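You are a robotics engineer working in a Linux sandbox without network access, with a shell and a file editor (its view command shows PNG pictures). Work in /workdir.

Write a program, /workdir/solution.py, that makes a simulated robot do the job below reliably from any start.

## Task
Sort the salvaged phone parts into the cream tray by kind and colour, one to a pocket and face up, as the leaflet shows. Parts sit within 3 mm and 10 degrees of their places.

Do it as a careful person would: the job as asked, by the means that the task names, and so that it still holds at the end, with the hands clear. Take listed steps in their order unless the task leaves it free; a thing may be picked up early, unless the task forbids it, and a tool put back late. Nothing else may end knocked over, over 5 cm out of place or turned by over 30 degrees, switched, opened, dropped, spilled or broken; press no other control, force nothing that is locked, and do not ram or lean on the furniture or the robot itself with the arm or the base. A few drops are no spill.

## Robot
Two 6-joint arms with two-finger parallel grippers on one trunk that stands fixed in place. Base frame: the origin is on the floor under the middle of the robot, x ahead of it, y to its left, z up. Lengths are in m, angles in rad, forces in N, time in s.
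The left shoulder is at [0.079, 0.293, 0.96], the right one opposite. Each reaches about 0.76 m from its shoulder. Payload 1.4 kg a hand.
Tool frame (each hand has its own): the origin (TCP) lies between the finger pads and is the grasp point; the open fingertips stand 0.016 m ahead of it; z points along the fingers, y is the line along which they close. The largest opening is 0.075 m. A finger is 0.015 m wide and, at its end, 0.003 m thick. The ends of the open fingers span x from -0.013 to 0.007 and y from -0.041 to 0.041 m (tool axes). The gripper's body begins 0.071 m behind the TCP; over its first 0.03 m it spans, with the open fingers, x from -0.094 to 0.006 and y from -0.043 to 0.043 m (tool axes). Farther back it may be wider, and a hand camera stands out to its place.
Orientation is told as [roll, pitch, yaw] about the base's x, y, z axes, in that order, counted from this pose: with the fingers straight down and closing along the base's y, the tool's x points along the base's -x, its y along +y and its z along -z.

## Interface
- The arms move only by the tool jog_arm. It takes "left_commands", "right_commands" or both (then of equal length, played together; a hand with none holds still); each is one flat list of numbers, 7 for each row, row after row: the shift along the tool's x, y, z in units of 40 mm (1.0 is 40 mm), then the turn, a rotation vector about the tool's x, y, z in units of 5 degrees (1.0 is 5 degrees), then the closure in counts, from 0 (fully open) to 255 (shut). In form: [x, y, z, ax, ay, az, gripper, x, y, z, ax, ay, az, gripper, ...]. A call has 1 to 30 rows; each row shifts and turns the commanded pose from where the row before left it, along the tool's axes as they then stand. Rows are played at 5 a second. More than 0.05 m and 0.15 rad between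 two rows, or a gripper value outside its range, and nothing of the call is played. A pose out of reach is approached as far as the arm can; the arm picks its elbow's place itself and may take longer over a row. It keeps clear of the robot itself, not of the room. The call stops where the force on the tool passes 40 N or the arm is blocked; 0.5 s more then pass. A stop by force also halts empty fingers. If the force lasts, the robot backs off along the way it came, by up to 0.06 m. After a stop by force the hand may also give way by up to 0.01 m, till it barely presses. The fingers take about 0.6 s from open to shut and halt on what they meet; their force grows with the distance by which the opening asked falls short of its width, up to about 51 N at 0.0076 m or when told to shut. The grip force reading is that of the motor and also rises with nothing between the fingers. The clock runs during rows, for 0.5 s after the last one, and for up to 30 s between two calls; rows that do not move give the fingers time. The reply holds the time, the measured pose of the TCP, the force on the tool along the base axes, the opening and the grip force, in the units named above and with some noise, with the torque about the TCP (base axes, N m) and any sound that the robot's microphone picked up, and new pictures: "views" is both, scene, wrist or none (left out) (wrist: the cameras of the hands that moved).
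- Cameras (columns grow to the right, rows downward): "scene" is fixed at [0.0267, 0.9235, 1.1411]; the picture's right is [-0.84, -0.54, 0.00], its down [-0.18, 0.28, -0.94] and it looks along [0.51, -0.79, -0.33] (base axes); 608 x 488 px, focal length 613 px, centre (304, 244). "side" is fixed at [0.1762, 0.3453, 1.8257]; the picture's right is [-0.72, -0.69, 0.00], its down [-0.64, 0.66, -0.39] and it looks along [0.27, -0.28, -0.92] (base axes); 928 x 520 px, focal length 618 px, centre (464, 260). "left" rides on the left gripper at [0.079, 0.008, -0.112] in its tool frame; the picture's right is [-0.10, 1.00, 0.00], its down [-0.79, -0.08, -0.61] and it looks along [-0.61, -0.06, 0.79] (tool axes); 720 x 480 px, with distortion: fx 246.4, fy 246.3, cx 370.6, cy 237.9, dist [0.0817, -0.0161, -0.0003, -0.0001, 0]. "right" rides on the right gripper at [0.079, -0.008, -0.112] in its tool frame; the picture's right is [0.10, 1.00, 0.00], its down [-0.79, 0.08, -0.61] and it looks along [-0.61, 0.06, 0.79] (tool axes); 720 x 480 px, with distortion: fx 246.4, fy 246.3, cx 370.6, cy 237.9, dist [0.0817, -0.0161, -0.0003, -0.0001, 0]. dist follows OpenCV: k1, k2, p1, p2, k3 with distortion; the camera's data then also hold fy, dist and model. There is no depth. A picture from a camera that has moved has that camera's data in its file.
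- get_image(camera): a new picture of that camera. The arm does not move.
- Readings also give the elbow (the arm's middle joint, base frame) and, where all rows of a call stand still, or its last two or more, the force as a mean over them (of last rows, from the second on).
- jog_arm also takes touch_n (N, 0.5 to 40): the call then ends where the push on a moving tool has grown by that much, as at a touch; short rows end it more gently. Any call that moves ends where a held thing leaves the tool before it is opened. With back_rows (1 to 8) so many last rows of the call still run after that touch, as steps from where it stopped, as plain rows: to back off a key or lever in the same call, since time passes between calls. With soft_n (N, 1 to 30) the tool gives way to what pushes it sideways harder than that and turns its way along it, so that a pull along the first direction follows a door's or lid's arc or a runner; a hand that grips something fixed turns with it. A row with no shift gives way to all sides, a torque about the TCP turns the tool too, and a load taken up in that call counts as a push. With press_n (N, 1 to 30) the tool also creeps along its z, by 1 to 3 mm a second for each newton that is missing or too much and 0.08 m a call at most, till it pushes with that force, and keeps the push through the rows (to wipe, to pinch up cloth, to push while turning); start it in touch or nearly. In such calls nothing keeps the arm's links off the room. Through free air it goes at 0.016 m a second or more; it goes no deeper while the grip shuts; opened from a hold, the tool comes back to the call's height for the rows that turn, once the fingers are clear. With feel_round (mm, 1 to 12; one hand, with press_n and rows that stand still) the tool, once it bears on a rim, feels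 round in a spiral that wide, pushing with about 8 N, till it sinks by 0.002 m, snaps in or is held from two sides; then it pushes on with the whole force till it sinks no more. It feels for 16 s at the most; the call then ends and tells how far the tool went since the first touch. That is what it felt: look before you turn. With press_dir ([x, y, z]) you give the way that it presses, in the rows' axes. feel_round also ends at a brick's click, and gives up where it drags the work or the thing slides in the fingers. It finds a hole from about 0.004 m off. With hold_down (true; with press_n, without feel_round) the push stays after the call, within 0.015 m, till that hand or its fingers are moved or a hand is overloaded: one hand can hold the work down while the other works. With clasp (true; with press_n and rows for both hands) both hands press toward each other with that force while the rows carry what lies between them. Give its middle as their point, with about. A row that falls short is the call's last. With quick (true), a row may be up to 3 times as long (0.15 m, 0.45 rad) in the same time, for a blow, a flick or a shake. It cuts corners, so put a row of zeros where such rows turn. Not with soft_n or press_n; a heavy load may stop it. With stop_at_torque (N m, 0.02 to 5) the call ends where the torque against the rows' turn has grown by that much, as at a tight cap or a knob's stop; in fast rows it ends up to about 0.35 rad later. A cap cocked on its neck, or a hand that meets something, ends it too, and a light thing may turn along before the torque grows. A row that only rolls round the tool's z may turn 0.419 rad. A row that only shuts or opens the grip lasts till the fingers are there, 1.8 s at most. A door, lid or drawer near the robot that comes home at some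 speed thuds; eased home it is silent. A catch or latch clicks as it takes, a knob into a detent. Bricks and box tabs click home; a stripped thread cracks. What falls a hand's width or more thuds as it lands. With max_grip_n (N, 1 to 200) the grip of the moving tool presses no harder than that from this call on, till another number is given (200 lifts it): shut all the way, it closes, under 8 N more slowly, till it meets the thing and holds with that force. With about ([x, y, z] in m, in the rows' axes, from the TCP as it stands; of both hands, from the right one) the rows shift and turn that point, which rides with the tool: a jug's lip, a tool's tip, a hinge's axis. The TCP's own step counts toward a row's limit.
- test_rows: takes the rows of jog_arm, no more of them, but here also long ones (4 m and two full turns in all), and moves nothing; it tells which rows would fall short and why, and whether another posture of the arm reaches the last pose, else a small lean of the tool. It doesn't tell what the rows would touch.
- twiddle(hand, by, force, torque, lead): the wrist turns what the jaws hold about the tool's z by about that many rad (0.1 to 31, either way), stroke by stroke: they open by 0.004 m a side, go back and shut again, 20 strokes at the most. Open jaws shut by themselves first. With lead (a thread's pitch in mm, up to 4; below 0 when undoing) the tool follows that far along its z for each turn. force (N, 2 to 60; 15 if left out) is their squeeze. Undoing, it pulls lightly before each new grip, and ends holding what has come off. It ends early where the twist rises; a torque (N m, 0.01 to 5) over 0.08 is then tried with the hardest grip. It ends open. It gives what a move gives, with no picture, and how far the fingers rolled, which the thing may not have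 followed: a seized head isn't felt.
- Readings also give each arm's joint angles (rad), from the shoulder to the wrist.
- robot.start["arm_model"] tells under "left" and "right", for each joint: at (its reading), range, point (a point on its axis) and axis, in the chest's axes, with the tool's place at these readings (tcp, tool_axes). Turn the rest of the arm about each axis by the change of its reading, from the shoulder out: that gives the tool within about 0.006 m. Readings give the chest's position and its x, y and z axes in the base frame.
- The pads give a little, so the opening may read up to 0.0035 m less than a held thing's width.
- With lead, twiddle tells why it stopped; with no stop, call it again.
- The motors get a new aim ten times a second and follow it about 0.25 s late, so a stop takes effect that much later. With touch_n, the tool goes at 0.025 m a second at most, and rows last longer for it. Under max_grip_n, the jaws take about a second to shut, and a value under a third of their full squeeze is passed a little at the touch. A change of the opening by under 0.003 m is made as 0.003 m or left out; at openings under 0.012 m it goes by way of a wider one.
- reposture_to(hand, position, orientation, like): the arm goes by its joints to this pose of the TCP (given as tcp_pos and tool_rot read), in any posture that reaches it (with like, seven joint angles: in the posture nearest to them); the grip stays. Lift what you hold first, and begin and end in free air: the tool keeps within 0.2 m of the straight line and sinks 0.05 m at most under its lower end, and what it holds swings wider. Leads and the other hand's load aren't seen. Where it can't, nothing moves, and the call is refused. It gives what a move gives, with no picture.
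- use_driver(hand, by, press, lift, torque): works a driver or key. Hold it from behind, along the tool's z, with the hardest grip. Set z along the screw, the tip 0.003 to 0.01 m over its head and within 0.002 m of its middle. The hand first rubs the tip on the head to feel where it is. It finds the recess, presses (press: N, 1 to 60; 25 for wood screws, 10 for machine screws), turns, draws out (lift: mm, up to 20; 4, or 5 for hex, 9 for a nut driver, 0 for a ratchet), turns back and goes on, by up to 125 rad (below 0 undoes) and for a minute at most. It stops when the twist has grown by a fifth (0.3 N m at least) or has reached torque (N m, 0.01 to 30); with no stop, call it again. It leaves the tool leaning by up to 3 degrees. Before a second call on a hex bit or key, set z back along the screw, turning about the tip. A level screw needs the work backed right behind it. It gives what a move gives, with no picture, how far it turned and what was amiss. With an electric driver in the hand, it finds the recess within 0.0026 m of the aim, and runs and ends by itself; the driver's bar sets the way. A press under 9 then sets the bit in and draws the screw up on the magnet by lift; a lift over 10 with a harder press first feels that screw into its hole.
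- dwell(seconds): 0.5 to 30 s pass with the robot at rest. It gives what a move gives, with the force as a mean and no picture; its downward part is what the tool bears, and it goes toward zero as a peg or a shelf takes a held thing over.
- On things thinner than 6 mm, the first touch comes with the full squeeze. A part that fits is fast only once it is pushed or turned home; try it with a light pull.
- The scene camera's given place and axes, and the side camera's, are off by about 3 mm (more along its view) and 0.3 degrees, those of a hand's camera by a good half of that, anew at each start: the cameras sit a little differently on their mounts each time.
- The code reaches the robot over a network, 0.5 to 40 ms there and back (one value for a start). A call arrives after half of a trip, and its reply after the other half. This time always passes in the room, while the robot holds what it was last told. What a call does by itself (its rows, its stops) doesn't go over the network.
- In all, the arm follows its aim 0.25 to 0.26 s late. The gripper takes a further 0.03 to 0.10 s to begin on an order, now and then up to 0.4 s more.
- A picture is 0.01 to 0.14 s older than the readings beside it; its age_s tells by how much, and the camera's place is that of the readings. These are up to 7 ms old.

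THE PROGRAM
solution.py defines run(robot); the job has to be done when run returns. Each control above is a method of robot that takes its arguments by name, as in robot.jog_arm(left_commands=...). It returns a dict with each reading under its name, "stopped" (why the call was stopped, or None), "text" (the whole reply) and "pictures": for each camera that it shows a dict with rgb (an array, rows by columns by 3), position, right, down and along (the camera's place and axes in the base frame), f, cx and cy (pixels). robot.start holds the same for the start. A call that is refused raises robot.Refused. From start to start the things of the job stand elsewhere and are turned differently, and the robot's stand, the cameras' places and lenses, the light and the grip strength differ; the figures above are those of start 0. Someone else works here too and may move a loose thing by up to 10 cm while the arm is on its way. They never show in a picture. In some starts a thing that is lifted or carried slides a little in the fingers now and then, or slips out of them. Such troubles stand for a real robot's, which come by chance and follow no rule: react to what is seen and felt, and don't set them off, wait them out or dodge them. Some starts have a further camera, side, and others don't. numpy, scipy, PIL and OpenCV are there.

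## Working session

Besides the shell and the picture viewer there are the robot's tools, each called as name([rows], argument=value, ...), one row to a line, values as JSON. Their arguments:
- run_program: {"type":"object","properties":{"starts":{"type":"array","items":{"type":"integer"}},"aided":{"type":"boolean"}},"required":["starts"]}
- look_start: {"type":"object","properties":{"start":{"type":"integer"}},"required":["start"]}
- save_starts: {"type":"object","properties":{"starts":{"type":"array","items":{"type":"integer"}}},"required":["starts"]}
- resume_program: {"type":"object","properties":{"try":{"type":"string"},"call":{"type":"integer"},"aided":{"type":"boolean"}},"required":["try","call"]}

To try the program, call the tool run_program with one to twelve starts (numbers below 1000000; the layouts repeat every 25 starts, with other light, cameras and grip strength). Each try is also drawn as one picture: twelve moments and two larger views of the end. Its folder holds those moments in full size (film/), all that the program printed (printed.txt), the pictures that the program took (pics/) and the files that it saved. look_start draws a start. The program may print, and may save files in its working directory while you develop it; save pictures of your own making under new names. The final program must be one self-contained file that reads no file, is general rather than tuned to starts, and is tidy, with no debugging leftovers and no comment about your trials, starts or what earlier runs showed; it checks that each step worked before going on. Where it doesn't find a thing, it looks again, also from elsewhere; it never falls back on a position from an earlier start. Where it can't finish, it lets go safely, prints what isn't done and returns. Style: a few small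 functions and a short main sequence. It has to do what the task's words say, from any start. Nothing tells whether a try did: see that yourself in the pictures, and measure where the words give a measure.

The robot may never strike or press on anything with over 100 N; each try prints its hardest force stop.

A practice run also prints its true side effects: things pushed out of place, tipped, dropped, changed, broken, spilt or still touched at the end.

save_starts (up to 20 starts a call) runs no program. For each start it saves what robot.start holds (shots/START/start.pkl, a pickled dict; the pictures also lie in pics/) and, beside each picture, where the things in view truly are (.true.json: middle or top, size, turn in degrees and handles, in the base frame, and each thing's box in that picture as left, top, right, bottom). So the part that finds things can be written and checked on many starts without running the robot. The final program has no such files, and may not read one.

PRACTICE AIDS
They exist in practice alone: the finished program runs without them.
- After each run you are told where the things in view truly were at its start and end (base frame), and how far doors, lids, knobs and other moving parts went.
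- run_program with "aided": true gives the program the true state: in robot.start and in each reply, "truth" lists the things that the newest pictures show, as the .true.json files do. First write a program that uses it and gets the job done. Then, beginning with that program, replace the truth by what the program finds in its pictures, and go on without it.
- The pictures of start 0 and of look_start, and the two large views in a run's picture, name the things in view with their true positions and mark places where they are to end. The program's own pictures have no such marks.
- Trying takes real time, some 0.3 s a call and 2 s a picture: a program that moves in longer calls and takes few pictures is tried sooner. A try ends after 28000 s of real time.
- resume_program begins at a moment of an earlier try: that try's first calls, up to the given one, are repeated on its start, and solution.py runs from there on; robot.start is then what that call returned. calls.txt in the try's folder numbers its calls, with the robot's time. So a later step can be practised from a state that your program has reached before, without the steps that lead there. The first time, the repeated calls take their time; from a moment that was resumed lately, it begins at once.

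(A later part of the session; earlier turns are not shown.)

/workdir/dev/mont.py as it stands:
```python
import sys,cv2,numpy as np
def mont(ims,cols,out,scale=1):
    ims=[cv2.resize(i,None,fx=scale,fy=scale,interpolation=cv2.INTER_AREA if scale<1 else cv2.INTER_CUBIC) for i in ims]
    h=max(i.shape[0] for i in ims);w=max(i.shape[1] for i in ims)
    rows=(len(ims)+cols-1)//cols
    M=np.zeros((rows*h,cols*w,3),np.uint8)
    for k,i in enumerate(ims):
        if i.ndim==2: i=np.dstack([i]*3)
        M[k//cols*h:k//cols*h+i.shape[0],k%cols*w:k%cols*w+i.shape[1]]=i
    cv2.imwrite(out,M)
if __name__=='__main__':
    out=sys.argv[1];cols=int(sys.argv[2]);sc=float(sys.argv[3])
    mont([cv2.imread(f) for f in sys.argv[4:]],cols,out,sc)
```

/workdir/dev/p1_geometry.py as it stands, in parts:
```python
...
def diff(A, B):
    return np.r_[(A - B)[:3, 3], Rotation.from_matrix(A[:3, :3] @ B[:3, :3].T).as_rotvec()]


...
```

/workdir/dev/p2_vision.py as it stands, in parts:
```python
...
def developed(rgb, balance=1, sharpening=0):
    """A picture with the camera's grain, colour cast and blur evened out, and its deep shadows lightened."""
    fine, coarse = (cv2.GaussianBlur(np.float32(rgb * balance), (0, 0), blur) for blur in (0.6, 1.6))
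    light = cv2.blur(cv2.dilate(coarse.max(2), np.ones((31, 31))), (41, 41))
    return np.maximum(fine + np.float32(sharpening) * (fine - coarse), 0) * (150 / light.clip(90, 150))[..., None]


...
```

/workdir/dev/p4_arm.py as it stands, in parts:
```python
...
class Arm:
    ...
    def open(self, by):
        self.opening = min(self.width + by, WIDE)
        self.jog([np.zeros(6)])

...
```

run_program(starts=[161,322,305,336,317,354,312,333,169,170,171,172])

```text
start 161: the program ran to its end; ended at 3341 s after 1261 calls; force stops 0; side effects: none; picture: runs/052_start161/film.png
truly, at the start (base frame, m): charge port board middle [0.502, -0.194, 0.732], turned 82.0 degrees; charge port board middle [0.567, -0.19, 0.732], turned -102.0 degrees; charge port board middle [0.545, 0.506, 0.732], turned 102.0 degrees; charge port board middle [0.608, 0.508, 0.732], turned 103.0 degrees; charge port board middle [0.552, 0.415, 0.732], turned -82.0 degrees; charge port board middle [0.422, 0.502, 0.732], turned -95.0 degrees; dual sim holder middle [0.433, -0.106, 0.731], turned -88.0 degrees; dual sim holder middle [0.5, -0.102, 0.731], turned 95.0 degrees; dual sim holder middle [0.441, -0.199, 0.731], turned 91.0 degrees; dual sim holder middle [0.364, 0.501, 0.731], turned -109.0 degrees; dual sim holder middle [0.563, -0.097, 0.731], turned -97.0 degrees; dual sim holder middle [0.608, 0.416, 0.731], turned 76.0 degrees; camera bezel middle [0.315, -0.115, 0.731], turned -104.0 degrees; camera module middle [0.283, 0.218, 0.724], turned 26.0 degrees; camera bezel middle [0.317, -0.207, 0.731], turned -74.0 degrees; camera module middle [0.289, -0.113, 0.734], turned 22.0 degrees
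truly, at the end (base frame, m): charge port board middle [0.527, 0.26, 0.729], turned -90.0 degrees; charge port board middle [0.565, 0.26, 0.729], turned -91.0 degrees; charge port board middle [0.566, 0.16, 0.729], turned -91.0 degrees; charge port board middle [0.526, 0.16, 0.729], turned -91.0 degrees; charge port board middle [0.567, 0.059, 0.729], turned -90.0 degrees; charge port board middle [0.527, 0.059, 0.729], turned -93.0 degrees; dual sim holder middle [0.472, 0.036, 0.728], turned -89.0 degrees; dual sim holder middle [0.472, 0.095, 0.728], turned -89.0 degrees; dual sim holder middle [0.437, 0.095, 0.728], turned -91.0 degrees; dual sim holder middle [0.436, 0.036, 0.728], turned -89.0 degrees; dual sim holder middle [0.402, 0.096, 0.728], turned -91.0 degrees; dual sim holder middle [0.402, 0.036, 0.728], turned -90.0 degrees; camera bezel middle [0.411, 0.203, 0.728], turned -90.0 degrees; camera module middle [0.463, 0.258, 0.731], turned 90.0 degrees; camera bezel middle [0.411, 0.156, 0.728], turned -91.0 degrees; camera module middle [0.411, 0.256, 0.731], turned 90.0 degrees
Trouble with a yellow holder: it is not there.
Trouble with a yellow holder: it did not get there.
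Trouble with a yellow holder: the fingers missed it.
Trouble with a module: it is not there.
Trouble with a bezel: the hand did not settle.
All parts are in their pockets.

start 322: the program ran to its end; ended at 3216 s after 1000 calls; force stops 0; side effects: none; picture: runs/052_start322/film.png
truly, at the start (base frame, m): charge port board middle [0.608, -0.348, 0.732], turned 78.0 degrees; charge port board middle [0.673, -0.349, 0.732], turned -107.0 degrees; charge port board middle [0.571, 0.368, 0.732], turned 101.0 degrees; charge port board middle [0.634, 0.368, 0.732], turned 101.0 degrees; charge port board middle [0.576, 0.276, 0.732], turned -84.0 degrees; charge port board middle [0.448, 0.367, 0.732], turned -96.0 degrees; dual sim holder middle [0.545, -0.256, 0.731], turned -92.0 degrees; dual sim holder middle [0.613, -0.256, 0.731], turned 91.0 degrees; dual sim holder middle [0.547, -0.349, 0.731], turned 87.0 degrees; dual sim holder middle [0.39, 0.367, 0.731], turned -111.0 degrees; dual sim holder middle [0.676, -0.256, 0.731], turned -101.0 degrees; dual sim holder middle [0.632, 0.276, 0.731], turned 75.0 degrees; camera bezel middle [0.428, -0.256, 0.731], turned -108.0 degrees; camera module middle [0.633, 0.267, 0.736], turned -79.0 degrees; camera bezel middle [0.423, -0.348, 0.731], turned -78.0 degrees; camera module middle [0.639, -0.222, 0.727], turned -104.0 degrees
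truly, at the end (base frame, m): charge port board middle [0.617, 0.11, 0.729], turned -93.0 degrees; charge port board middle [0.576, 0.109, 0.729], turned -91.0 degrees; charge port board middle [0.577, 0.01, 0.729], turned -91.0 degrees; charge port board middle [0.617, 0.009, 0.729], turned -95.0 degrees; charge port board middle [0.615, -0.091, 0.729], turned -89.0 degrees; charge port board middle [0.577, -0.091, 0.729], turned -89.0 degrees; dual sim holder middle [0.521, -0.056, 0.728], turned -90.0 degrees; dual sim holder middle [0.521, -0.115, 0.728], turned -88.0 degrees; dual sim holder middle [0.486, -0.056, 0.728], turned -90.0 degrees; dual sim holder middle [0.487, -0.115, 0.728], turned -90.0 degrees; dual sim holder middle [0.452, -0.056, 0.728], turned -91.0 degrees; dual sim holder middle [0.452, -0.114, 0.728], turned -90.0 degrees; camera bezel middle [0.46, 0.053, 0.728], turned -92.0 degrees; camera module middle [0.46, 0.144, 0.731], turned 180.0 degrees; camera bezel middle [0.46, 0.007, 0.728], turned 0.0 degrees; camera module middle [0.46, 0.107, 0.731], turned -91.0 degrees
Trouble with a green board: the hand did not settle.
Trouble with a green board: it is not there.
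Trouble with a yellow holder: the hand did not settle.
Trouble with a purple holder: it slipped.
Trouble with a module: it is in its pocket after all.
All parts are in their pockets.

start 305: the program ran to its end; ended at 2118 s after 731 calls; force stops 0; side effects: none; picture: runs/052_start305/film.png
truly, at the start (base frame, m): charge port board middle [0.554, -0.275, 0.732], turned 77.0 degrees; charge port board middle [0.619, -0.276, 0.732], turned -107.0 degrees; charge port board middle [0.566, 0.428, 0.732], turned 102.0 degrees; charge port board middle [0.629, 0.429, 0.732], turned 102.0 degrees; charge port board middle [0.572, 0.336, 0.732], turned -83.0 degrees; charge port board middle [0.443, 0.425, 0.732], turned -95.0 degrees; dual sim holder middle [0.492, -0.182, 0.731], turned -93.0 degrees; dual sim holder middle [0.56, -0.183, 0.731], turned 90.0 degrees; dual sim holder middle [0.492, -0.276, 0.731], turned 87.0 degrees; dual sim holder middle [0.385, 0.424, 0.731], turned -110.0 degrees; dual sim holder middle [0.623, -0.184, 0.731], turned -102.0 degrees; dual sim holder middle [0.628, 0.337, 0.731], turned 76.0 degrees; camera bezel middle [0.375, -0.181, 0.731], turned -109.0 degrees; camera module middle [0.551, 0.394, 0.727], turned 122.0 degrees; camera bezel middle [0.369, -0.273, 0.731], turned -79.0 degrees; camera module middle [0.295, -0.002, 0.724], turned -12.0 degrees
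truly, at the end (base frame, m): charge port board middle [0.567, 0.159, 0.729], turned -91.0 degrees; charge port board middle [0.527, 0.16, 0.729], turned -90.0 degrees; charge port board middle [0.566, 0.06, 0.729], turned -90.0 degrees; charge port board middle [0.526, 0.06, 0.729], turned -91.0 degrees; charge port board middle [0.567, -0.04, 0.729], turned -90.0 degrees; charge port board middle [0.527, -0.041, 0.729], turned -88.0 degrees; dual sim holder middle [0.473, -0.005, 0.728], turned -90.0 degrees; dual sim holder middle [0.472, -0.064, 0.728], turned -90.0 degrees; dual sim holder middle [0.437, -0.006, 0.728], turned -91.0 degrees; dual sim holder middle [0.436, -0.065, 0.728], turned -92.0 degrees; dual sim holder middle [0.402, -0.005, 0.728], turned -91.0 degrees; dual sim holder middle [0.402, -0.065, 0.728], turned -91.0 degrees; camera bezel middle [0.412, 0.103, 0.728], turned 5.0 degrees; camera module middle [0.412, 0.195, 0.731], turned 90.0 degrees; camera bezel middle [0.411, 0.056, 0.728], turned 1.0 degrees; camera module middle [0.462, 0.157, 0.731], turned 91.0 degrees
Trouble with a module: it is not there.
All parts are in their pockets.

start 336: the program ran to its end; ended at 3054 s after 1035 calls; force stops 0; side effects: none; picture: runs/052_start336/film.png
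truly, at the start (base frame, m): charge port board middle [0.502, -0.194, 0.732], turned 82.0 degrees; charge port board middle [0.567, -0.19, 0.732], turned -102.0 degrees; charge port board middle [0.545, 0.506, 0.732], turned 102.0 degrees; charge port board middle [0.608, 0.508, 0.732], turned 103.0 degrees; charge port board middle [0.552, 0.415, 0.732], turned -82.0 degrees; charge port board middle [0.422, 0.502, 0.732], turned -95.0 degrees; dual sim holder middle [0.433, -0.106, 0.731], turned -88.0 degrees; dual sim holder middle [0.5, -0.102, 0.731], turned 95.0 degrees; dual sim holder middle [0.441, -0.199, 0.731], turned 91.0 degrees; dual sim holder middle [0.364, 0.501, 0.731], turned -109.0 degrees; dual sim holder middle [0.563, -0.097, 0.731], turned -97.0 degrees; dual sim holder middle [0.608, 0.416, 0.731], turned 76.0 degrees; camera bezel middle [0.315, -0.115, 0.731], turned -104.0 degrees; camera module middle [0.283, 0.218, 0.724], turned 26.0 degrees; camera bezel middle [0.317, -0.207, 0.731], turned -74.0 degrees; camera module middle [0.289, -0.113, 0.734], turned 22.0 degrees
truly, at the end (base frame, m): charge port board middle [0.509, 0.26, 0.729], turned -90.0 degrees; charge port board middle [0.549, 0.261, 0.729], turned -90.0 degrees; charge port board middle [0.554, 0.162, 0.729], turned -90.0 degrees; charge port board middle [0.515, 0.16, 0.729], turned -89.0 degrees; charge port board middle [0.558, 0.061, 0.729], turned -89.0 degrees; charge port board middle [0.519, 0.06, 0.729], turned -88.0 degrees; dual sim holder middle [0.466, 0.033, 0.728], turned -87.0 degrees; dual sim holder middle [0.463, 0.093, 0.728], turned -87.0 degrees; dual sim holder middle [0.428, 0.091, 0.728], turned -87.0 degrees; dual sim holder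 middle [0.43, 0.032, 0.728], turned -86.0 degrees; dual sim holder middle [0.393, 0.09, 0.728], turned -87.0 degrees; dual sim holder middle [0.395, 0.031, 0.728], turned -87.0 degrees; camera bezel middle [0.396, 0.197, 0.728], turned -89.0 degrees; camera module middle [0.443, 0.253, 0.731], turned -177.0 degrees; camera bezel middle [0.397, 0.151, 0.728], turned -86.0 degrees; camera module middle [0.394, 0.252, 0.731], turned 93.0 degrees
Trouble with a red holder: it did not get there.
Trouble with a bezel: the fingers missed it.
Trouble with a bezel: the fingers missed it.
Trouble with a bezel: the hand did not settle.
Trouble with a module: it is in its pocket after all.
Trouble with a module: it is in its pocket after all.
All parts are in their pockets.

start 317: the program ran to its end; ended at 2069 s after 647 calls; force stops 0; side effects: none; picture: runs/052_start317/film.png
truly, at the start (base frame, m): charge port board middle [0.558, -0.448, 0.732], turned 71.0 degrees; charge port board middle [0.623, -0.457, 0.732], turned -114.0 degrees; charge port board middle [0.513, 0.323, 0.732], turned 98.0 degrees; charge port board middle [0.575, 0.319, 0.732], turned 98.0 degrees; charge port board middle [0.512, 0.231, 0.732], turned -87.0 degrees; charge port board middle [0.39, 0.329, 0.732], turned -99.0 degrees; dual sim holder middle [0.508, -0.348, 0.731], turned -99.0 degrees; dual sim holder middle [0.575, -0.357, 0.731], turned 83.0 degrees; dual sim holder middle [0.497, -0.441, 0.731], turned 80.0 degrees; dual sim holder middle [0.332, 0.332, 0.731], turned -114.0 degrees; dual sim holder middle [0.637, -0.365, 0.731], turned -108.0 degrees; dual sim holder middle [0.568, 0.228, 0.731], turned 72.0 degrees; camera bezel middle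 [0.391, -0.333, 0.731], turned -116.0 degrees; camera module middle [0.499, 0.271, 0.727], turned 68.0 degrees; camera bezel middle [0.375, -0.424, 0.731], turned -85.0 degrees; camera module middle [0.436, -0.363, 0.727], turned 79.0 degrees
truly, at the end (base frame, m): charge port board middle [0.567, 0.059, 0.729], turned -90.0 degrees; charge port board middle [0.526, 0.059, 0.729], turned -89.0 degrees; charge port board middle [0.527, -0.041, 0.729], turned -90.0 degrees; charge port board middle [0.565, -0.041, 0.729], turned -91.0 degrees; charge port board middle [0.566, -0.141, 0.729], turned -89.0 degrees; charge port board middle [0.527, -0.142, 0.729], turned -90.0 degrees; dual sim holder middle [0.472, -0.106, 0.728], turned -88.0 degrees; dual sim holder middle [0.473, -0.166, 0.728], turned -90.0 degrees; dual sim holder middle [0.437, -0.107, 0.728], turned -91.0 degrees; dual sim holder middle [0.437, -0.165, 0.728], turned -89.0 degrees; dual sim holder middle [0.403, -0.106, 0.728], turned -90.0 degrees; dual sim holder middle [0.402, -0.166, 0.728], turned -89.0 degrees; camera bezel middle [0.411, 0.001, 0.728], turned -92.0 degrees; camera module middle [0.461, 0.056, 0.731], turned 90.0 degrees; camera bezel middle [0.411, -0.045, 0.728], turned -90.0 degrees; camera module middle [0.412, 0.056, 0.731], turned -180.0 degrees
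All parts are in their pockets.

start 354: the program ran to its end; ended at 2217 s after 699 calls; force stops 0; side effects: none; picture: runs/052_start354/film.png
truly, at the start (base frame, m): charge port board middle [0.492, -0.302, 0.732], turned 78.0 degrees; charge port board middle [0.557, -0.303, 0.732], turned -107.0 degrees; charge port board middle [0.545, 0.417, 0.732], turned 102.0 degrees; charge port board middle [0.608, 0.419, 0.732], turned 103.0 degrees; charge port board middle [0.553, 0.326, 0.732], turned -82.0 degrees; charge port board middle [0.422, 0.412, 0.732], turned -94.0 degrees; dual sim holder middle [0.43, -0.21, 0.731], turned -92.0 degrees; dual sim holder middle [0.497, -0.21, 0.731], turned 91.0 degrees; dual sim holder middle [0.43, -0.303, 0.731], turned 87.0 degrees; dual sim holder middle [0.364, 0.41, 0.731], turned -109.0 degrees; dual sim holder middle [0.56, -0.21, 0.731], turned -101.0 degrees; dual sim holder middle [0.609, 0.327, 0.731], turned 77.0 degrees; camera bezel middle [0.312, -0.21, 0.731], turned -108.0 degrees; camera module middle [0.259, 0.433, 0.724], turned 19.0 degrees; camera bezel middle [0.307, -0.301, 0.731], turned -78.0 degrees; camera module middle [0.715, -0.222, 0.724], turned 130.0 degrees
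truly, at the end (base frame, m): charge port board middle [0.416, 0.176, 0.729], turned -112.0 degrees; charge port board middle [0.452, 0.161, 0.729], turned -115.0 degrees; charge port board middle [0.413, 0.069, 0.729], turned -114.0 degrees; charge port board middle [0.378, 0.085, 0.729], turned -113.0 degrees; charge port board middle [0.375, -0.022, 0.729], turned -112.0 degrees; charge port board middle [0.339, -0.008, 0.729], turned -111.0 degrees; dual sim holder middle [0.279, -0.009, 0.728], turned -113.0 degrees; dual sim holder middle [0.302, 0.046, 0.728], turned -113.0 degrees; dual sim holder middle [0.269, 0.058, 0.728], turned -113.0 degrees; dual sim holder middle [0.247, 0.004, 0.728], turned -113.0 degrees; dual sim holder middle [0.237, 0.072, 0.728], turned -113.0 degrees; dual sim holder middle [0.215, 0.018, 0.728], turned -113.0 degrees; camera bezel middle [0.288, 0.169, 0.728], turned -23.0 degrees; camera module middle [0.323, 0.254, 0.731], turned -113.0 degrees; camera bezel middle [0.269, 0.125, 0.728], turned -21.0 degrees; camera module middle [0.307, 0.218, 0.731], turned 161.0 degrees
Trouble with a module: the hand did not settle.
All parts are in their pockets.

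start 312: the program ran to its end; ended at 2394 s after 783 calls; force stops 0; side effects: none; picture: runs/052_start312/film.png
truly, at the start (base frame, m): charge port board middle [0.454, -0.273, 0.732], turned 77.0 degrees; charge port board middle [0.519, -0.275, 0.732], turned -108.0 degrees; charge port board middle [0.485, 0.446, 0.732], turned 99.0 degrees; charge port board middle [0.547, 0.444, 0.732], turned 99.0 degrees; charge port board middle [0.486, 0.354, 0.732], turned -86.0 degrees; charge port board middle [0.362, 0.45, 0.732], turned -98.0 degrees; dual sim holder middle [0.393, -0.179, 0.731], turned -93.0 degrees; dual sim holder middle [0.46, -0.181, 0.731], turned 90.0 degrees; dual sim holder middle [0.392, -0.273, 0.731], turned 86.0 degrees; dual sim holder middle [0.303, 0.452, 0.731], turned -113.0 degrees; dual sim holder middle [0.523, -0.182, 0.731], turned -102.0 degrees; dual sim holder middle [0.542, 0.352, 0.731], turned 73.0 degrees; camera bezel middle [0.275, -0.178, 0.731], turned -109.0 degrees; camera module middle [0.209, 0.06, 0.724], turned -116.0 degrees; camera bezel middle [0.268, -0.27, 0.731], turned -79.0 degrees; camera module middle [0.541, -0.146, 0.727], turned 117.0 degrees
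truly, at the end (base frame, m): charge port board middle [0.477, 0.21, 0.729], turned -90.0 degrees; charge port board middle [0.516, 0.21, 0.729], turned -90.0 degrees; charge port board middle [0.477, 0.11, 0.729], turned -90.0 degrees; charge port board middle [0.515, 0.11, 0.729], turned -90.0 degrees; charge port board middle [0.515, 0.01, 0.729], turned -91.0 degrees; charge port board middle [0.478, 0.01, 0.729], turned -90.0 degrees; dual sim holder middle [0.422, 0.045, 0.728], turned -88.0 degrees; dual sim holder middle [0.422, -0.014, 0.728], turned -91.0 degrees; dual sim holder middle [0.387, 0.044, 0.728], turned -93.0 degrees; dual sim holder middle [0.386, -0.014, 0.728], turned -90.0 degrees; dual sim holder middle [0.352, 0.046, 0.728], turned -89.0 degrees; dual sim holder middle [0.352, -0.014, 0.728], turned -91.0 degrees; camera bezel middle [0.361, 0.153, 0.728], turned 0.0 degrees; camera module middle [0.413, 0.208, 0.731], turned 0.0 degrees; camera bezel middle [0.362, 0.107, 0.728], turned -90.0 degrees; camera module middle [0.361, 0.245, 0.731], turned -90.0 degrees
Trouble with a blue board: it is not there.
Trouble with a purple holder: the fingers missed it.
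Trouble with a module: it is in its pocket after all.
All parts are in their pockets.

start 333: the program ran to its end; ended at 2453 s after 732 calls; force stops 0; side effects: none; picture: runs/052_start333/film.png
truly, at the start (base frame, m): charge port board middle [0.55, -0.395, 0.732], turned 83.0 degrees; charge port board middle [0.615, -0.39, 0.732], turned -102.0 degrees; charge port board middle [0.523, 0.302, 0.732], turned 100.0 degrees; charge port board middle [0.586, 0.301, 0.732], turned 100.0 degrees; charge port board middle [0.527, 0.21, 0.732], turned -85.0 degrees; charge port board middle [0.4, 0.302, 0.732], turned -97.0 degrees; dual sim holder middle [0.48, -0.308, 0.731], turned -87.0 degrees; dual sim holder middle [0.547, -0.303, 0.731], turned 95.0 degrees; dual sim holder middle [0.489, -0.401, 0.731], turned 92.0 degrees; dual sim holder middle [0.342, 0.303, 0.731], turned -111.0 degrees; dual sim holder middle [0.61, -0.298, 0.731], turned -96.0 degrees; dual sim holder middle [0.583, 0.209, 0.731], turned 74.0 degrees; camera bezel middle [0.363, -0.317, 0.731], turned -104.0 degrees; camera module middle [0.66, 0.223, 0.724], turned 132.0 degrees; camera bezel middle [0.365, -0.409, 0.731], turned -73.0 degrees; camera module middle [0.65, -0.174, 0.724], turned -100.0 degrees
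truly, at the end (base frame, m): charge port board middle [0.528, 0.06, 0.729], turned -88.0 degrees; charge port board middle [0.566, 0.06, 0.729], turned -91.0 degrees; charge port board middle [0.527, -0.041, 0.729], turned -89.0 degrees; charge port board middle [0.567, -0.041, 0.729], turned -89.0 degrees; charge port board middle [0.566, -0.14, 0.729], turned -90.0 degrees; charge port board middle [0.526, -0.141, 0.729], turned -90.0 degrees; dual sim holder middle [0.472, -0.105, 0.728], turned -90.0 degrees; dual sim holder middle [0.471, -0.164, 0.728], turned -90.0 degrees; dual sim holder middle [0.437, -0.106, 0.728], turned -90.0 degrees; dual sim holder middle [0.438, -0.164, 0.728], turned -90.0 degrees; dual sim holder middle [0.402, -0.105, 0.728], turned -91.0 degrees; dual sim holder middle [0.402, -0.165, 0.728], turned -89.0 degrees; camera bezel middle [0.412, 0.002, 0.728], turned -180.0 degrees; camera module middle [0.463, 0.094, 0.731], turned 179.0 degrees; camera bezel middle [0.411, -0.043, 0.728], turned -90.0 degrees; camera module middle [0.462, 0.056, 0.731], turned 1.0 degrees
All parts are in their pockets.

start 169: the program did not end by itself; ended at 301 s after 134 calls; force stops 0; side effects: none; picture: runs/052_start169/film.png
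truly, at the start (base frame, m): charge port board middle [0.508, -0.239, 0.732], turned 84.0 degrees; charge port board middle [0.572, -0.233, 0.732], turned -101.0 degrees; charge port board middle [0.488, 0.465, 0.732], turned 96.0 degrees; charge port board middle [0.55, 0.46, 0.732], turned 96.0 degrees; charge port board middle [0.484, 0.374, 0.732], turned -89.0 degrees; charge port board middle [0.365, 0.475, 0.732], turned -101.0 degrees; dual sim holder middle [0.436, -0.153, 0.731], turned -86.0 degrees; dual sim holder middle [0.503, -0.147, 0.731], turned 96.0 degrees; dual sim holder middle [0.446, -0.246, 0.731], turned 93.0 degrees; dual sim holder middle [0.307, 0.48, 0.731], turned -116.0 degrees; dual sim holder middle [0.565, -0.14, 0.731], turned -95.0 degrees; dual sim holder middle [0.54, 0.369, 0.731], turned 70.0 degrees; camera bezel middle [0.319, -0.165, 0.731], turned -102.0 degrees; camera module middle [0.598, 0.162, 0.724], turned -61.0 degrees; camera bezel middle [0.323, -0.257, 0.731], turned -72.0 degrees; camera module middle [0.322, -0.122, 0.727], turned -106.0 degrees
truly, at the end (base frame, m): charge port board middle [0.517, 0.21, 0.729], turned -91.0 degrees; charge port board middle [0.572, -0.233, 0.732], turned -101.0 degrees; charge port board middle [0.488, 0.465, 0.732], turned 96.0 degrees; charge port board middle [0.55, 0.46, 0.732], turned 96.0 degrees; charge port board middle [0.484, 0.374, 0.732], turned -89.0 degrees; charge port board middle [0.365, 0.475, 0.732], turned -101.0 degrees; dual sim holder middle [0.436, -0.153, 0.731], turned -86.0 degrees; dual sim holder middle [0.503, -0.147, 0.731], turned 96.0 degrees; dual sim holder middle [0.446, -0.246, 0.731], turned 93.0 degrees; dual sim holder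 middle [0.307, 0.48, 0.731], turned -116.0 degrees; dual sim holder middle [0.565, -0.14, 0.731], turned -95.0 degrees; dual sim holder middle [0.54, 0.369, 0.731], turned 70.0 degrees; camera bezel middle [0.319, -0.165, 0.731], turned -102.0 degrees; camera module middle [0.598, 0.162, 0.724], turned -61.0 degrees; camera bezel middle [0.323, -0.257, 0.731], turned -72.0 degrees; camera module middle [0.322, -0.122, 0.727], turned -106.0 degrees

start 170: the program ran to its end; ended at 2697 s after 854 calls; force stops 0; side effects: none; picture: runs/052_start170/film.png
truly, at the start (base frame, m): charge port board middle [0.545, -0.327, 0.732], turned 80.0 degrees; charge port board middle [0.609, -0.325, 0.732], turned -104.0 degrees; charge port board middle [0.569, 0.36, 0.732], turned 94.0 degrees; charge port board middle [0.631, 0.353, 0.732], turned 94.0 degrees; charge port board middle [0.562, 0.269, 0.732], turned -91.0 degrees; charge port board middle [0.446, 0.374, 0.732], turned -103.0 degrees; dual sim holder middle [0.478, -0.237, 0.731], turned -90.0 degrees; dual sim holder middle [0.546, -0.235, 0.731], turned 93.0 degrees; dual sim holder middle [0.483, -0.33, 0.731], turned 90.0 degrees; dual sim holder middle [0.388, 0.381, 0.731], turned -118.0 degrees; dual sim holder middle [0.608, -0.232, 0.731], turned -99.0 degrees; dual sim holder middle [0.618, 0.262, 0.731], turned 68.0 degrees; camera bezel middle [0.36, -0.242, 0.731], turned -106.0 degrees; camera module middle [0.428, 0.399, 0.727], turned 157.0 degrees; camera bezel middle [0.359, -0.334, 0.731], turned -76.0 degrees; camera module middle [0.498, -0.442, 0.724], turned 66.0 degrees
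truly, at the end (base frame, m): charge port board middle [0.578, 0.11, 0.729], turned -91.0 degrees; charge port board middle [0.615, 0.11, 0.729], turned -90.0 degrees; charge port board middle [0.577, 0.01, 0.729], turned -89.0 degrees; charge port board middle [0.616, 0.01, 0.729], turned -88.0 degrees; charge port board middle [0.616, -0.09, 0.729], turned -90.0 degrees; charge port board middle [0.577, -0.09, 0.729], turned -91.0 degrees; dual sim holder middle [0.522, -0.115, 0.728], turned -91.0 degrees; dual sim holder middle [0.522, -0.055, 0.728], turned -89.0 degrees; dual sim holder middle [0.486, -0.055, 0.728], turned -90.0 degrees; dual sim holder middle [0.486, -0.114, 0.728], turned -90.0 degrees; dual sim holder middle [0.452, -0.055, 0.728], turned -91.0 degrees; dual sim holder middle [0.452, -0.114, 0.728], turned -91.0 degrees; camera bezel middle [0.462, 0.052, 0.728], turned -91.0 degrees; camera module middle [0.461, 0.145, 0.731], turned 93.0 degrees; camera bezel middle [0.461, 0.007, 0.728], turned -90.0 degrees; camera module middle [0.461, 0.107, 0.731], turned -179.0 degrees
Trouble with a yellow holder: it slipped.
Trouble with a module: the fingers missed it.
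All parts are in their pockets.

start 171: the program ran to its end; ended at 2595 s after 785 calls; force stops 0; side effects: none; picture: runs/052_start171/film.png
truly, at the start (base frame, m): charge port board middle [0.514, -0.317, 0.732], turned 72.0 degrees; charge port board middle [0.578, -0.324, 0.732], turned -113.0 degrees; charge port board middle [0.508, 0.399, 0.732], turned 94.0 degrees; charge port board middle [0.57, 0.392, 0.732], turned 95.0 degrees; charge port board middle [0.502, 0.308, 0.732], turned -90.0 degrees; charge port board middle [0.386, 0.412, 0.732], turned -102.0 degrees; dual sim holder middle [0.461, -0.218, 0.731], turned -98.0 degrees; dual sim holder middle [0.528, -0.226, 0.731], turned 85.0 degrees; dual sim holder middle [0.452, -0.312, 0.731], turned 81.0 degrees; dual sim holder middle [0.327, 0.419, 0.731], turned -117.0 degrees; dual sim holder middle [0.59, -0.232, 0.731], turned -107.0 degrees; dual sim holder middle [0.558, 0.301, 0.731], turned 69.0 degrees; camera bezel middle [0.344, -0.207, 0.731], turned -114.0 degrees; camera module middle [0.332, 0.146, 0.724], turned -164.0 degrees; camera bezel middle [0.329, -0.297, 0.731], turned -84.0 degrees; camera module middle [0.523, -0.347, 0.727], turned 41.0 degrees
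truly, at the end (base frame, m): charge port board middle [0.567, 0.159, 0.729], turned -90.0 degrees; charge port board middle [0.528, 0.16, 0.729], turned -91.0 degrees; charge port board middle [0.527, 0.059, 0.729], turned -91.0 degrees; charge port board middle [0.566, 0.06, 0.729], turned -92.0 degrees; charge port board middle [0.566, -0.04, 0.729], turned -91.0 degrees; charge port board middle [0.527, -0.04, 0.729], turned -91.0 degrees; dual sim holder middle [0.473, -0.005, 0.728], turned -91.0 degrees; dual sim holder middle [0.472, -0.063, 0.728], turned -91.0 degrees; dual sim holder middle [0.437, -0.006, 0.728], turned -90.0 degrees; dual sim holder middle [0.437, -0.064, 0.728], turned -89.0 degrees; dual sim holder middle [0.401, -0.005, 0.728], turned -91.0 degrees; dual sim holder middle [0.402, -0.064, 0.728], turned -91.0 degrees; camera bezel middle [0.412, 0.104, 0.728], turned 0.0 degrees; camera module middle [0.461, 0.195, 0.731], turned -180.0 degrees; camera bezel middle [0.412, 0.056, 0.728], turned -2.0 degrees; camera module middle [0.411, 0.156, 0.731], turned 89.0 degrees
Trouble with a green board: it did not get there.
Trouble with a yellow holder: it is not there.
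Trouble with a module: it is in its pocket after all.
All parts are in their pockets.

start 172: the program ran to its end; ended at 2480 s after 742 calls; force stops 0; side effects: none; picture: runs/052_start172/film.png
truly, at the start (base frame, m): charge port board middle [0.608, -0.348, 0.732], turned 78.0 degrees; charge port board middle [0.673, -0.349, 0.732], turned -107.0 degrees; charge port board middle [0.571, 0.368, 0.732], turned 101.0 degrees; charge port board middle [0.634, 0.368, 0.732], turned 101.0 degrees; charge port board middle [0.576, 0.276, 0.732], turned -84.0 degrees; charge port board middle [0.448, 0.367, 0.732], turned -96.0 degrees; dual sim holder middle [0.545, -0.256, 0.731], turned -92.0 degrees; dual sim holder middle [0.613, -0.256, 0.731], turned 91.0 degrees; dual sim holder middle [0.547, -0.349, 0.731], turned 87.0 degrees; dual sim holder middle [0.39, 0.367, 0.731], turned -111.0 degrees; dual sim holder middle [0.676, -0.256, 0.731], turned -101.0 degrees; dual sim holder middle [0.632, 0.276, 0.731], turned 75.0 degrees; camera bezel middle [0.428, -0.256, 0.731], turned -108.0 degrees; camera module middle [0.633, 0.267, 0.736], turned -79.0 degrees; camera bezel middle [0.423, -0.348, 0.731], turned -78.0 degrees; camera module middle [0.639, -0.222, 0.727], turned -104.0 degrees
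truly, at the end (base frame, m): charge port board middle [0.578, 0.11, 0.729], turned -90.0 degrees; charge port board middle [0.617, 0.109, 0.729], turned -91.0 degrees; charge port board middle [0.577, 0.01, 0.729], turned -89.0 degrees; charge port board middle [0.616, 0.01, 0.729], turned -89.0 degrees; charge port board middle [0.615, -0.09, 0.729], turned -90.0 degrees; charge port board middle [0.577, -0.091, 0.729], turned -90.0 degrees; dual sim holder middle [0.522, -0.055, 0.728], turned -91.0 degrees; dual sim holder middle [0.522, -0.114, 0.728], turned -91.0 degrees; dual sim holder middle [0.487, -0.056, 0.728], turned -91.0 degrees; dual sim holder middle [0.487, -0.114, 0.728], turned -89.0 degrees; dual sim holder middle [0.453, -0.055, 0.728], turned -89.0 degrees; dual sim holder middle [0.451, -0.114, 0.728], turned -90.0 degrees; camera bezel middle [0.461, 0.052, 0.728], turned -90.0 degrees; camera module middle [0.461, 0.145, 0.731], turned -92.0 degrees; camera bezel middle [0.46, 0.007, 0.728], turned -90.0 degrees; camera module middle [0.461, 0.107, 0.731], turned 0.0 degrees
Trouble with a yellow holder: it is in its pocket after all.
All parts are in their pockets.
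```

```bash
cd /workdir/runs/052_start169; ls -la; cat printed.txt; tail -5 calls.txt; tail -8 notes.txt | cut -c1-200; grep -H END ../045*/notes.txt ../052*/notes.txt | tr '\n' ' '; for d in ../045_start145 ../046_start163 ../052_start317; do tail -1 $d/calls.txt; done; free -m; uptime; df -h /workdir | tail -1
```

```text
total 1396
drwxr-xr-x   4 agent agent    4096 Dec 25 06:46 .
drwxr-xr-x 173 agent agent    4096 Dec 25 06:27 ..
-rw-r--r--   1 agent agent    2636 Jan  1  1970 calls.txt
drwxr-xr-x   2 agent agent    4096 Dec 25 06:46 film
-rw-r--r--   1 agent agent 1302831 Jan  1  1970 film.png
-rw-r--r--   1 agent agent    5012 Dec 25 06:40 notes.txt
drwxr-xr-x   2 agent agent    4096 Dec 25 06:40 pics
-rw-r--r--   1 agent agent       0 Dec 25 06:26 printed.txt
-rw-r--r--   1 agent agent   90369 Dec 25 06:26 solution.py
130 296.5 s get_image
131 299.0 s jog_arm
132 299.0 s get_image
133 301.4 s jog_arm
134 301.5 s get_image
106    obs 0.88 [ 0.8 -0.8 -0.6]
106    locate module black share 0.85 moved [-0.3 -1.   0.3  0.7] z -6.7 tilt 0.1 | loc 0.88 [ 0.8 -0.8 -0.6] view 105
106    LIES module [   -3.8     1.2     0.3     2.2    -1.5 -1581. ] False
106 EXAMINE [-104.9  312.6   -3.6]
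112    there bezel [-71.1 274.6   2.8  20.1   4.4 143.7] 0.81 False
112    there black board [ -64.7  367.9    4.3   11.5   -9.7 -192.1] 0.77 False
112    there yellow holder [-123.4  372.6    3.5   -6.7   -5.7 -442.1] 0.66 False
112 SURVEY left
../045_start142/notes.txt:782 END 1729 s ../045_start145/notes.txt:743 END 1641 s ../045_start146/notes.txt:778 END 1695 s ../045_start147/notes.txt:788 END 1751 s ../045_start148/notes.txt:742 END 1621 s ../045_start150/notes.txt:658 END 1495 s ../045_start152/notes.txt:819 END 1875 s ../045_start153/notes.txt:790 END 1794 s ../045_start154/notes.txt:722 END 1604 s ../045_start155/notes.txt:673 END 1506 s ../045_start156/notes.txt:687 END 1554 s ../045_start199/notes.txt:861 END 2132 s ../052_start161/notes.txt:1261 END 5369 s ../052_start170/notes.txt:854 END 4046 s ../052_start171/notes.txt:785 END 3752 s ../052_start172/notes.txt:742 END 3656 s ../052_start305/notes.txt:731 END 3494 s ../052_start312/notes.txt:783 END 4113 s ../052_start317/notes.txt:647 END 3242 s ../052_start322/notes.txt:1000 END 4282 s ../052_start333/notes.txt:732 END 3469 s ../052_start336/notes.txt:1035 END 4452 s ../052_start354/notes.txt:699 END 3570 s 743 1367.7 s jog_arm
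690 1299.8 s jog_arm
647 2068.6 s jog_arm
               total        used        free      shared  buff/cache   available
Mem:            3984         426        3188          13         643        3557
Swap:              0           0           0
 07:58:43 up 19:39,  0 users,  load average: 0.11, 0.60, 3.29
/dev/vda        252G   22G   60G  27% /
```

```bash
cd /workdir/dev; python - <<'E'
from lib import *
rgb=cv2.imread('../runs/046_start161/pics/995_left.png')
b=np.array([.9,1,1.1])
for name,f in (('new',lambda:developed(rgb,b,1.0)),('old',lambda:cv2.GaussianBlur(np.float32(rgb*b),(0,0),.6))):
    t=time.process_time();w=time.time()
    for _ in range(20): o=f()
    print(name,(time.process_time()-t)/20,(time.time()-w)/20,o.dtype,o.flags.c_contiguous)
E
python - <<'E'
import numpy as np,glob
for d in ('045_start145','045_start150','046_start163','046_start167','052_start317','052_start333','052_start169'):
    L=[l.split() for l in open(f'/workdir/runs/{d}/calls.txt')];t=np.array([float(l[1]) for l in L]);k=np.array([l[3] for l in L]);dt=np.diff(t)
    a=dt[k[:-1]=='get_image'];j=dt[(k[:-1]!='get_image')&(k[1:]!='get_image')]
    print(d,len(L),t[-1],'after picture: median',np.median(a).round(2),'mean',a.mean().round(2),'jog-jog median',np.median(j).round(2),'mean',j.mean().round(2))
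E
```

```text
new 0.028103753499999995 0.028107428550720216 float32 True
old 0.005740576949999998 0.005741345882415772 float32 True
045_start145 743 1367.7 after picture: median 2.1 mean 3.5 jog-jog median 1.4 mean 1.93
045_start150 658 1187.8 after picture: median 2.0 mean 3.37 jog-jog median 1.4 mean 1.93
046_start163 690 1299.8 after picture: median 2.0 mean 3.58 jog-jog median 1.4 mean 2.0
046_start167 731 1336.7 after picture: median 2.0 mean 3.43 jog-jog median 1.4 mean 1.98
052_start317 647 2068.6 after picture: median 3.9 mean 6.91 jog-jog median 1.9 mean 2.54
052_start333 732 2453.1 after picture: median 4.25 mean 7.54 jog-jog median 1.8 mean 2.52
052_start169 134 301.5 after picture: median 2.7 mean 4.65 jog-jog median 1.4 mean 1.92
```

```bash
cd /workdir/dev; for n in 161 336 322; do echo "=== $n"; grep "FAILED\|STOPPED\|NOT SEATED\|TRAY MOVED\|SURVEY\|CHECK\|BADLY\|PLAN.*back\|PLAN side\|PLAN down" ../runs/052_start$n/notes.txt | sed 's/  */ /g; s/\[ /[/g' | cut -c1-120; done
```

```text
=== 161
3 SURVEY left
29 SURVEY right
359 FAILED it is not there
403 STOPPED stopped in row 30 (left hand): the held thing left the tool; the commanded pose is now the measured one
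403 FAILED it did not get there
413 SURVEY right
436 SURVEY left
472 FAILED the fingers missed it
482 SURVEY right
504 SURVEY left
528 FAILED it is not there
559 SURVEY right
582 SURVEY left
745 FAILED the hand did not settle
799 LIES module [1. -0. 0.3 3. 6.9 1784.6] NOT SEATED
898 LIES module [-3.3 0.4 1.3 191.2 199.6 1581.9] NOT SEATED
922 CHECK
936 sits module BADLY [-3. 0.2 1.6 48.5 207.2 3.3] 0.67
946 sits module BADLY [-2.8 -0.5 1.3 -26.6 180.8 -6. ] 0.75
946 SURVEY left
969 SURVEY right
991 CHECK
1005 sits module BADLY [-3.1 0.1 1.7 45.8 204.8 7.3] 0.68
1017 sits module BADLY [-2.9 -0.6 1.5 -47.7 191.4 -15.4] 0.75
1017 SURVEY left
1040 SURVEY right
1061 CHECK
1075 sits module BADLY [-3. -0. 1.7 45.3 197.3 11.4] 0.68
1087 sits module BADLY [-2.8 -0.4 1.3 -12.2 180.9 -8.5] 0.76
1087 SURVEY left
1110 SURVEY right
1241 CHECK
=== 336
3 SURVEY left
29 SURVEY right
255 LIES black board [-1.2 -0.7 1.4 -20.1 117.6 -171. ] NOT SEATED
305 STOPPED stopped in row 10 (left hand): the held thing left the tool; the commanded pose is now the measured one
305 FAILED it did not get there
323 PLAN holder_back [-132.3 -35. -7.5 6.6 14.4 1778.2] 1 ('left', 8, 3, 3, 0) to [-155. -10. 1570.8] s 21.1
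346 PLAN holder_back [-156.8 -10.1 -7.3 12.2 13.8 1577.4] 0.66 ('right', 50, 0, 0, 0) to [-7.3 -65.2 0. ] s 3.8
557 LIES bezel [6.2 0.5 1.1 2.5 -98.7 111.9] NOT SEATED
565 FAILED the fingers missed it
570 TRAY MOVED [-13.3 -1.6 0. 0. 0. 43.1]
574 PLAN bezel_back [-1.7 46.7 7.5 -10.1 -256.3 136.7] 0.69 ('left', 50, 3, 0, 0) to [-32.5 40.7 43.1] s 9.8
681 LIES bezel [4.2 0.1 0.8 -58.1 -72.2 1488.2] NOT SEATED
691 FAILED the fingers missed it
705 SURVEY left
746 SURVEY right
819 FAILED the hand did not settle
881 LIES module [-2.7 0.2 1.3 181.4 197.2 1576.8] NOT SEATED
883 FAILED it is in its pocket after all
910 LIES module [-2.9 -1.3 1.7 -388.9 -20. -3085. ] NOT SEATED
912 FAILED it is in its pocket after all
949 CHECK
963 sits module BADLY [-3. 0.1 1.6 -2.9 196.7 4.5] 0.63
975 sits module BADLY [-2.9 0.4 1.6 12.2 189.5 16. ] 0.68
1015 CHECK
=== 322
3 SURVEY left
29 SURVEY right
186 FAILED the hand did not settle
189 STOPPED stopped in row 24 (left hand): the held thing left the tool; the commanded pose is now the measured one
222 FAILED it is not there
519 FAILED the hand did not settle
586 LIES purple holder [4.1 0. 1.9 4.7 -245.4 37.6] NOT SEATED
599 STOPPED stopped in row 5 (right hand): the held thing left the tool; the commanded pose is now the measured one
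599 FAILED it slipped
817 LIES module [-2.3 -0.6 0.9 192.5 184.5 1521.1] NOT SEATED
837 LIES module [-2.9 0.2 1. 195.2 194.1 1555.7] NOT SEATED
839 FAILED it is in its pocket after all
913 CHECK
927 sits module BADLY [-3.2 0.1 1.6 31.8 169.1 -5.6] 0.64
942 sits module BADLY [-3.4 0.3 1.6 41.4 181.3 36.6] 0.63
977 CHECK
```

```bash
cd /workdir/dev; for n in 305 317 354 312 333 170 171 172; do echo "=== $n"; grep "FAILED\|STOPPED\|NOT SEATED\|TRAY MOVED\|SURVEY\|BADLY\|PLAN.*back\|PLAN side\|PLAN down" ../runs/052_start$n/notes.txt | sed 's/  */ /g; s/\[ /[/g' | cut -c1-100 | tail -n +3; done; for r in 044 045 052; do echo $r releases $(cat ../runs/${r}*/notes.txt | grep -c RELEASE) notseated $(cat ../runs/${r}*/notes.txt | grep -c "NOT SEATED") badly $(cat ../runs/${r}*/notes.txt | grep -c BADLY); done
```

```text
=== 305
269 LIES black board [2.5 -1. 1.2 10.2 -114.4 37.9] NOT SEATED
658 LIES module [4.1 -0.3 1.4 -8.9 -253.4 -26.2] NOT SEATED
684 FAILED it is not there
723 sits purple holder BADLY [-0.4 0.7 1.5 12.1 -35.3 -5.9] 0.69
=== 317
=== 354
630 FAILED the hand did not settle
658 TRAY MOVED [-146.5 42.4 0. 0. 0. -393.8]
=== 312
84 FAILED it is not there
504 LIES purple holder [-3.3 0.4 2.2 -4. 229.8 39.8] NOT SEATED
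512 FAILED the fingers missed it
657 LIES module [0.6 0.8 -0. -0.9 -3.5 1367.1] NOT SEATED
659 FAILED it is in its pocket after all
698 SURVEY left
721 SURVEY right
=== 333
532 LIES bezel [3. 0.2 0.8 0.1 -43.5 -65.8] NOT SEATED
=== 170
403 STOPPED stopped in row 3 (left hand): the held thing left the tool; the commanded pose is now th
403 FAILED it slipped
669 FAILED the fingers missed it
778 sits module BADLY [-2.2 0.1 1.4 43.7 137.9 19.8] 0.69
789 sits module BADLY [-2.7 -0.2 2. 22. 143.9 -6.2] 0.66
=== 171
157 STOPPED stopped in row 26 (left hand): the held thing left the tool; the commanded pose is now t
157 FAILED it did not get there
359 FAILED it is not there
556 LIES bezel [-6.9 0.6 1.7 -7.1 110.1 -133.4] NOT SEATED
704 LIES module [0.1 4.6 1.6 -5.6 411.1 -3109.3] NOT SEATED
707 FAILED it is in its pocket after all
720 sits module BADLY [0.6 3.9 1.9 188.3 -61.8 8.2] 0.76
731 sits module BADLY [0.6 3.8 2. 159.4 -75. -1.5] 0.81
=== 172
316 LIES red holder [-2.4 1. 1.3 -34.8 146.5 -203.1] NOT SEATED
427 LIES yellow holder [-1.8 -0.3 1.7 -7.6 -7.8 -0. ] NOT SEATED
431 FAILED it is in its pocket after all
629 LIES module [0.6 0.1 3.5 -152.9 -166.9 1515.5] NOT SEATED
044 releases 248 notseated 9 badly 4
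045 releases 255 notseated 13 badly 8
052 releases 239 notseated 20 badly 15
```

```bash
cd /workdir/runs; awk '$1>=876 && $1<=1135' 052_start161/notes.txt | grep -v "FINAL.*True\|sits.*WELL\|settle True" | sed 's/  */ /g; s/\[ /[/g' | cut -c1-150 | head -70
```

```text
878 obs 0.55 [-0.2 -0.2 -0.2]
878 in hand [0.4 -0.1 0.5 -0.6 -31.1 1.3] 0.58 wide [-0.7 1.5 -125.3] 0.64 view 877
882 obs 0.49 [0.6 -0.6 0.4]
895 obs 0.47 [0.6 -1. -0.4]
895 RELEASE module [-0.7 -0.3 1.4 -23.7 -38.7 1585.7] tip z 5.0
898 obs 0.55 [-0.3 0.2 -0.3]
898 locate module black share 0.79 moved [-2.6 0.6 1.3 5. ] z 1.3 tilt 14.2 | loc 0.55 [-0.3 0.2 -0.3] view 897
898 LIES module [-3.3 0.4 1.3 191.2 199.6 1581.9] NOT SEATED
898 PLAN module [-71.9 97.7 1.3 191.2 199.6 1581.9] 0.63 ('left', 8, 3, 0, 0) to [-68.5 97.3 0. ] s 1.4
900 locate module black share 0.8 moved [0.1 -0. -0. -14.3] z 1.3 tilt 14.5 | loc 0.54 [0. 0.3 -0.1] view 899
903 locate module black share 0.74 moved [-0. -0.1 0. -9.9] z 1.3 tilt 14.5 | loc 0.53 [0. -0.3 -0.3] view 902
905 shut 13.3 tip [-77.6 98.4 2.6]
908 obs 0.55 [-0. 0.1 0.6]
908 in hand [-0. 0. 0.2 -0.2 -25. 1.5] 0.6 wide [-1.3 1.8 -64.8] 0.64 view 907
913 obs 0.49 [1. -0.3 0.8]
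919 obs 0.47 [0.6 -0.8 0.5]
919 RELEASE module [0. -0.6 5.1 2.6 14.4 1577.8] tip z 5.7
922 obs 0.49 [0.1 -1. -0.1]
922 locate module black share 0.77 moved [0.1 -0.3 -0.1 -2.3] z -0.1 tilt 0.5 | loc 0.49 [0.1 -1. -0.1] view 921
922 LIES module [0.1 -0.9 -0.1 -4.9 -9.2 1575.5] seated
922 CHECK
936 sits module BADLY [-3. 0.2 1.6 48.5 207.2 3.3] 0.67
938 RECESS yellow holder True [-79.4 -6.4 60.5] view 937
938 EXAMINE [-17.4 135.5 0. ]
946 there module [-16.4 98.2 -0.2 -4.4 -6.5 1567.7] 0.47 True
946 there module [-20.6 135. 1.3 -12. 240.9 6.6] 0.62 False
946 sits module BADLY [-2.8 -0.5 1.3 -26.6 180.8 -6. ] 0.75
946 FINAL yellow holder purple holder [-34.3 -0. -0.3 -0.7 -2.9 6.1] 0.63 False
946 FINAL module module [-3.2 -0.5 1.3 -12. 240.9 6.6] 0.62 False
946 base [('left', array([-466.7, -159.8, -729.7]), np.float64(2.4346975343978907)), ('right', array([-480.5, -166.9, -721. ]), np.float64(-6.93566672
946 SURVEY left
968 mats {'left': array([2.6, 298.7, 23.4]), 'right': array([-41.5, -313.7, 72.1])}
969 SURVEY right
991 mats {'left': array([2.6, 298.7, 23.4]), 'right': array([-41.6, -314.3, 79.4])}
991 CHECK
1005 sits module BADLY [-3.1 0.1 1.7 45.8 204.8 7.3] 0.68
1009 RECESS yellow holder True [-79.5 -6.4 60.3] view 1008
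1009 EXAMINE [-17.4 135.5 0. ]
1017 there module [-16.4 98.2 -0.2 -4.4 -6.5 1567.7] 0.47 True
1017 there module [-20.4 133.7 2.5 -79.4 333.7 1451.4] 0.64 False
1017 sits module BADLY [-2.9 -0.6 1.5 -47.7 191.4 -15.4] 0.75
1017 FINAL yellow holder purple holder [-34.3 -0. -0.3 -0.7 -2.9 6.1] 0.63 False
1017 FINAL module module [-3. -1.8 2.5 -79.4 333.7 1451.4] 0.64 False
1017 base [('left', array([-466.7, -159.8, -729.8]), np.float64(2.4208710911887716)), ('right', array([-480.2, -166.9, -721.3]), np.float64(-6.8927680
1017 SURVEY left
1039 mats {'left': array([3.7, 300.6, 27.5]), 'right': array([-41.6, -314.3, 79.4])}
1039 seen black board [229.6 106.7 -5.7 33.4 412.5 -525.1] 0.25
1040 SURVEY right
1061 mats {'left': array([3.7, 300.6, 27.5]), 'right': array([-41.4, -313.7, 71.9])}
1061 CHECK
1075 sits module BADLY [-3. -0. 1.7 45.3 197.3 11.4] 0.68
1079 RECESS yellow holder True [-79.4 -5.8 60.5] view 1078
1079 EXAMINE [-17.4 135.5 0. ]
1087 there module [-16.4 98.2 -0.2 -4.4 -6.5 1567.7] 0.47 True
1087 there module [-20.6 135.2 1.4 -2.4 241.9 -5.3] 0.63 False
1087 sits module BADLY [-2.8 -0.4 1.3 -12.2 180.9 -8.5] 0.76
1087 FINAL yellow holder purple holder [-34.3 -0. -0.3 -0.7 -2.9 6.1] 0.63 False
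1087 FINAL module module [-3.2 -0.3 1.4 -2.4 241.9 -5.3] 0.63 False
1087 base [('left', array([-466.8, -159.8, -730.1]), np.float64(2.44827299572362)), ('right', array([-480.3, -166.8, -721.1]), np.float64(-7.050937273
1087 SURVEY left
1109 mats {'left': array([3.5, 299.6, 23.3]), 'right': array([-41.4, -313.7, 71.9])}
1109 seen module [-20.5 135.2 1.4 4.7 249.7 -30.5] 0.57
1110 SURVEY right
1133 mats {'left': array([3.5, 299.6, 23.3]), 'right': array([-41.4, -314. , 72.4])}
1133 seen yellow holder [-29.5 -73.4 -1.5 -796.3 380.5 -1661.4] 0.42
1135 RECESS yellow holder False [27.6 -95.5 -11.1] view 1134
```

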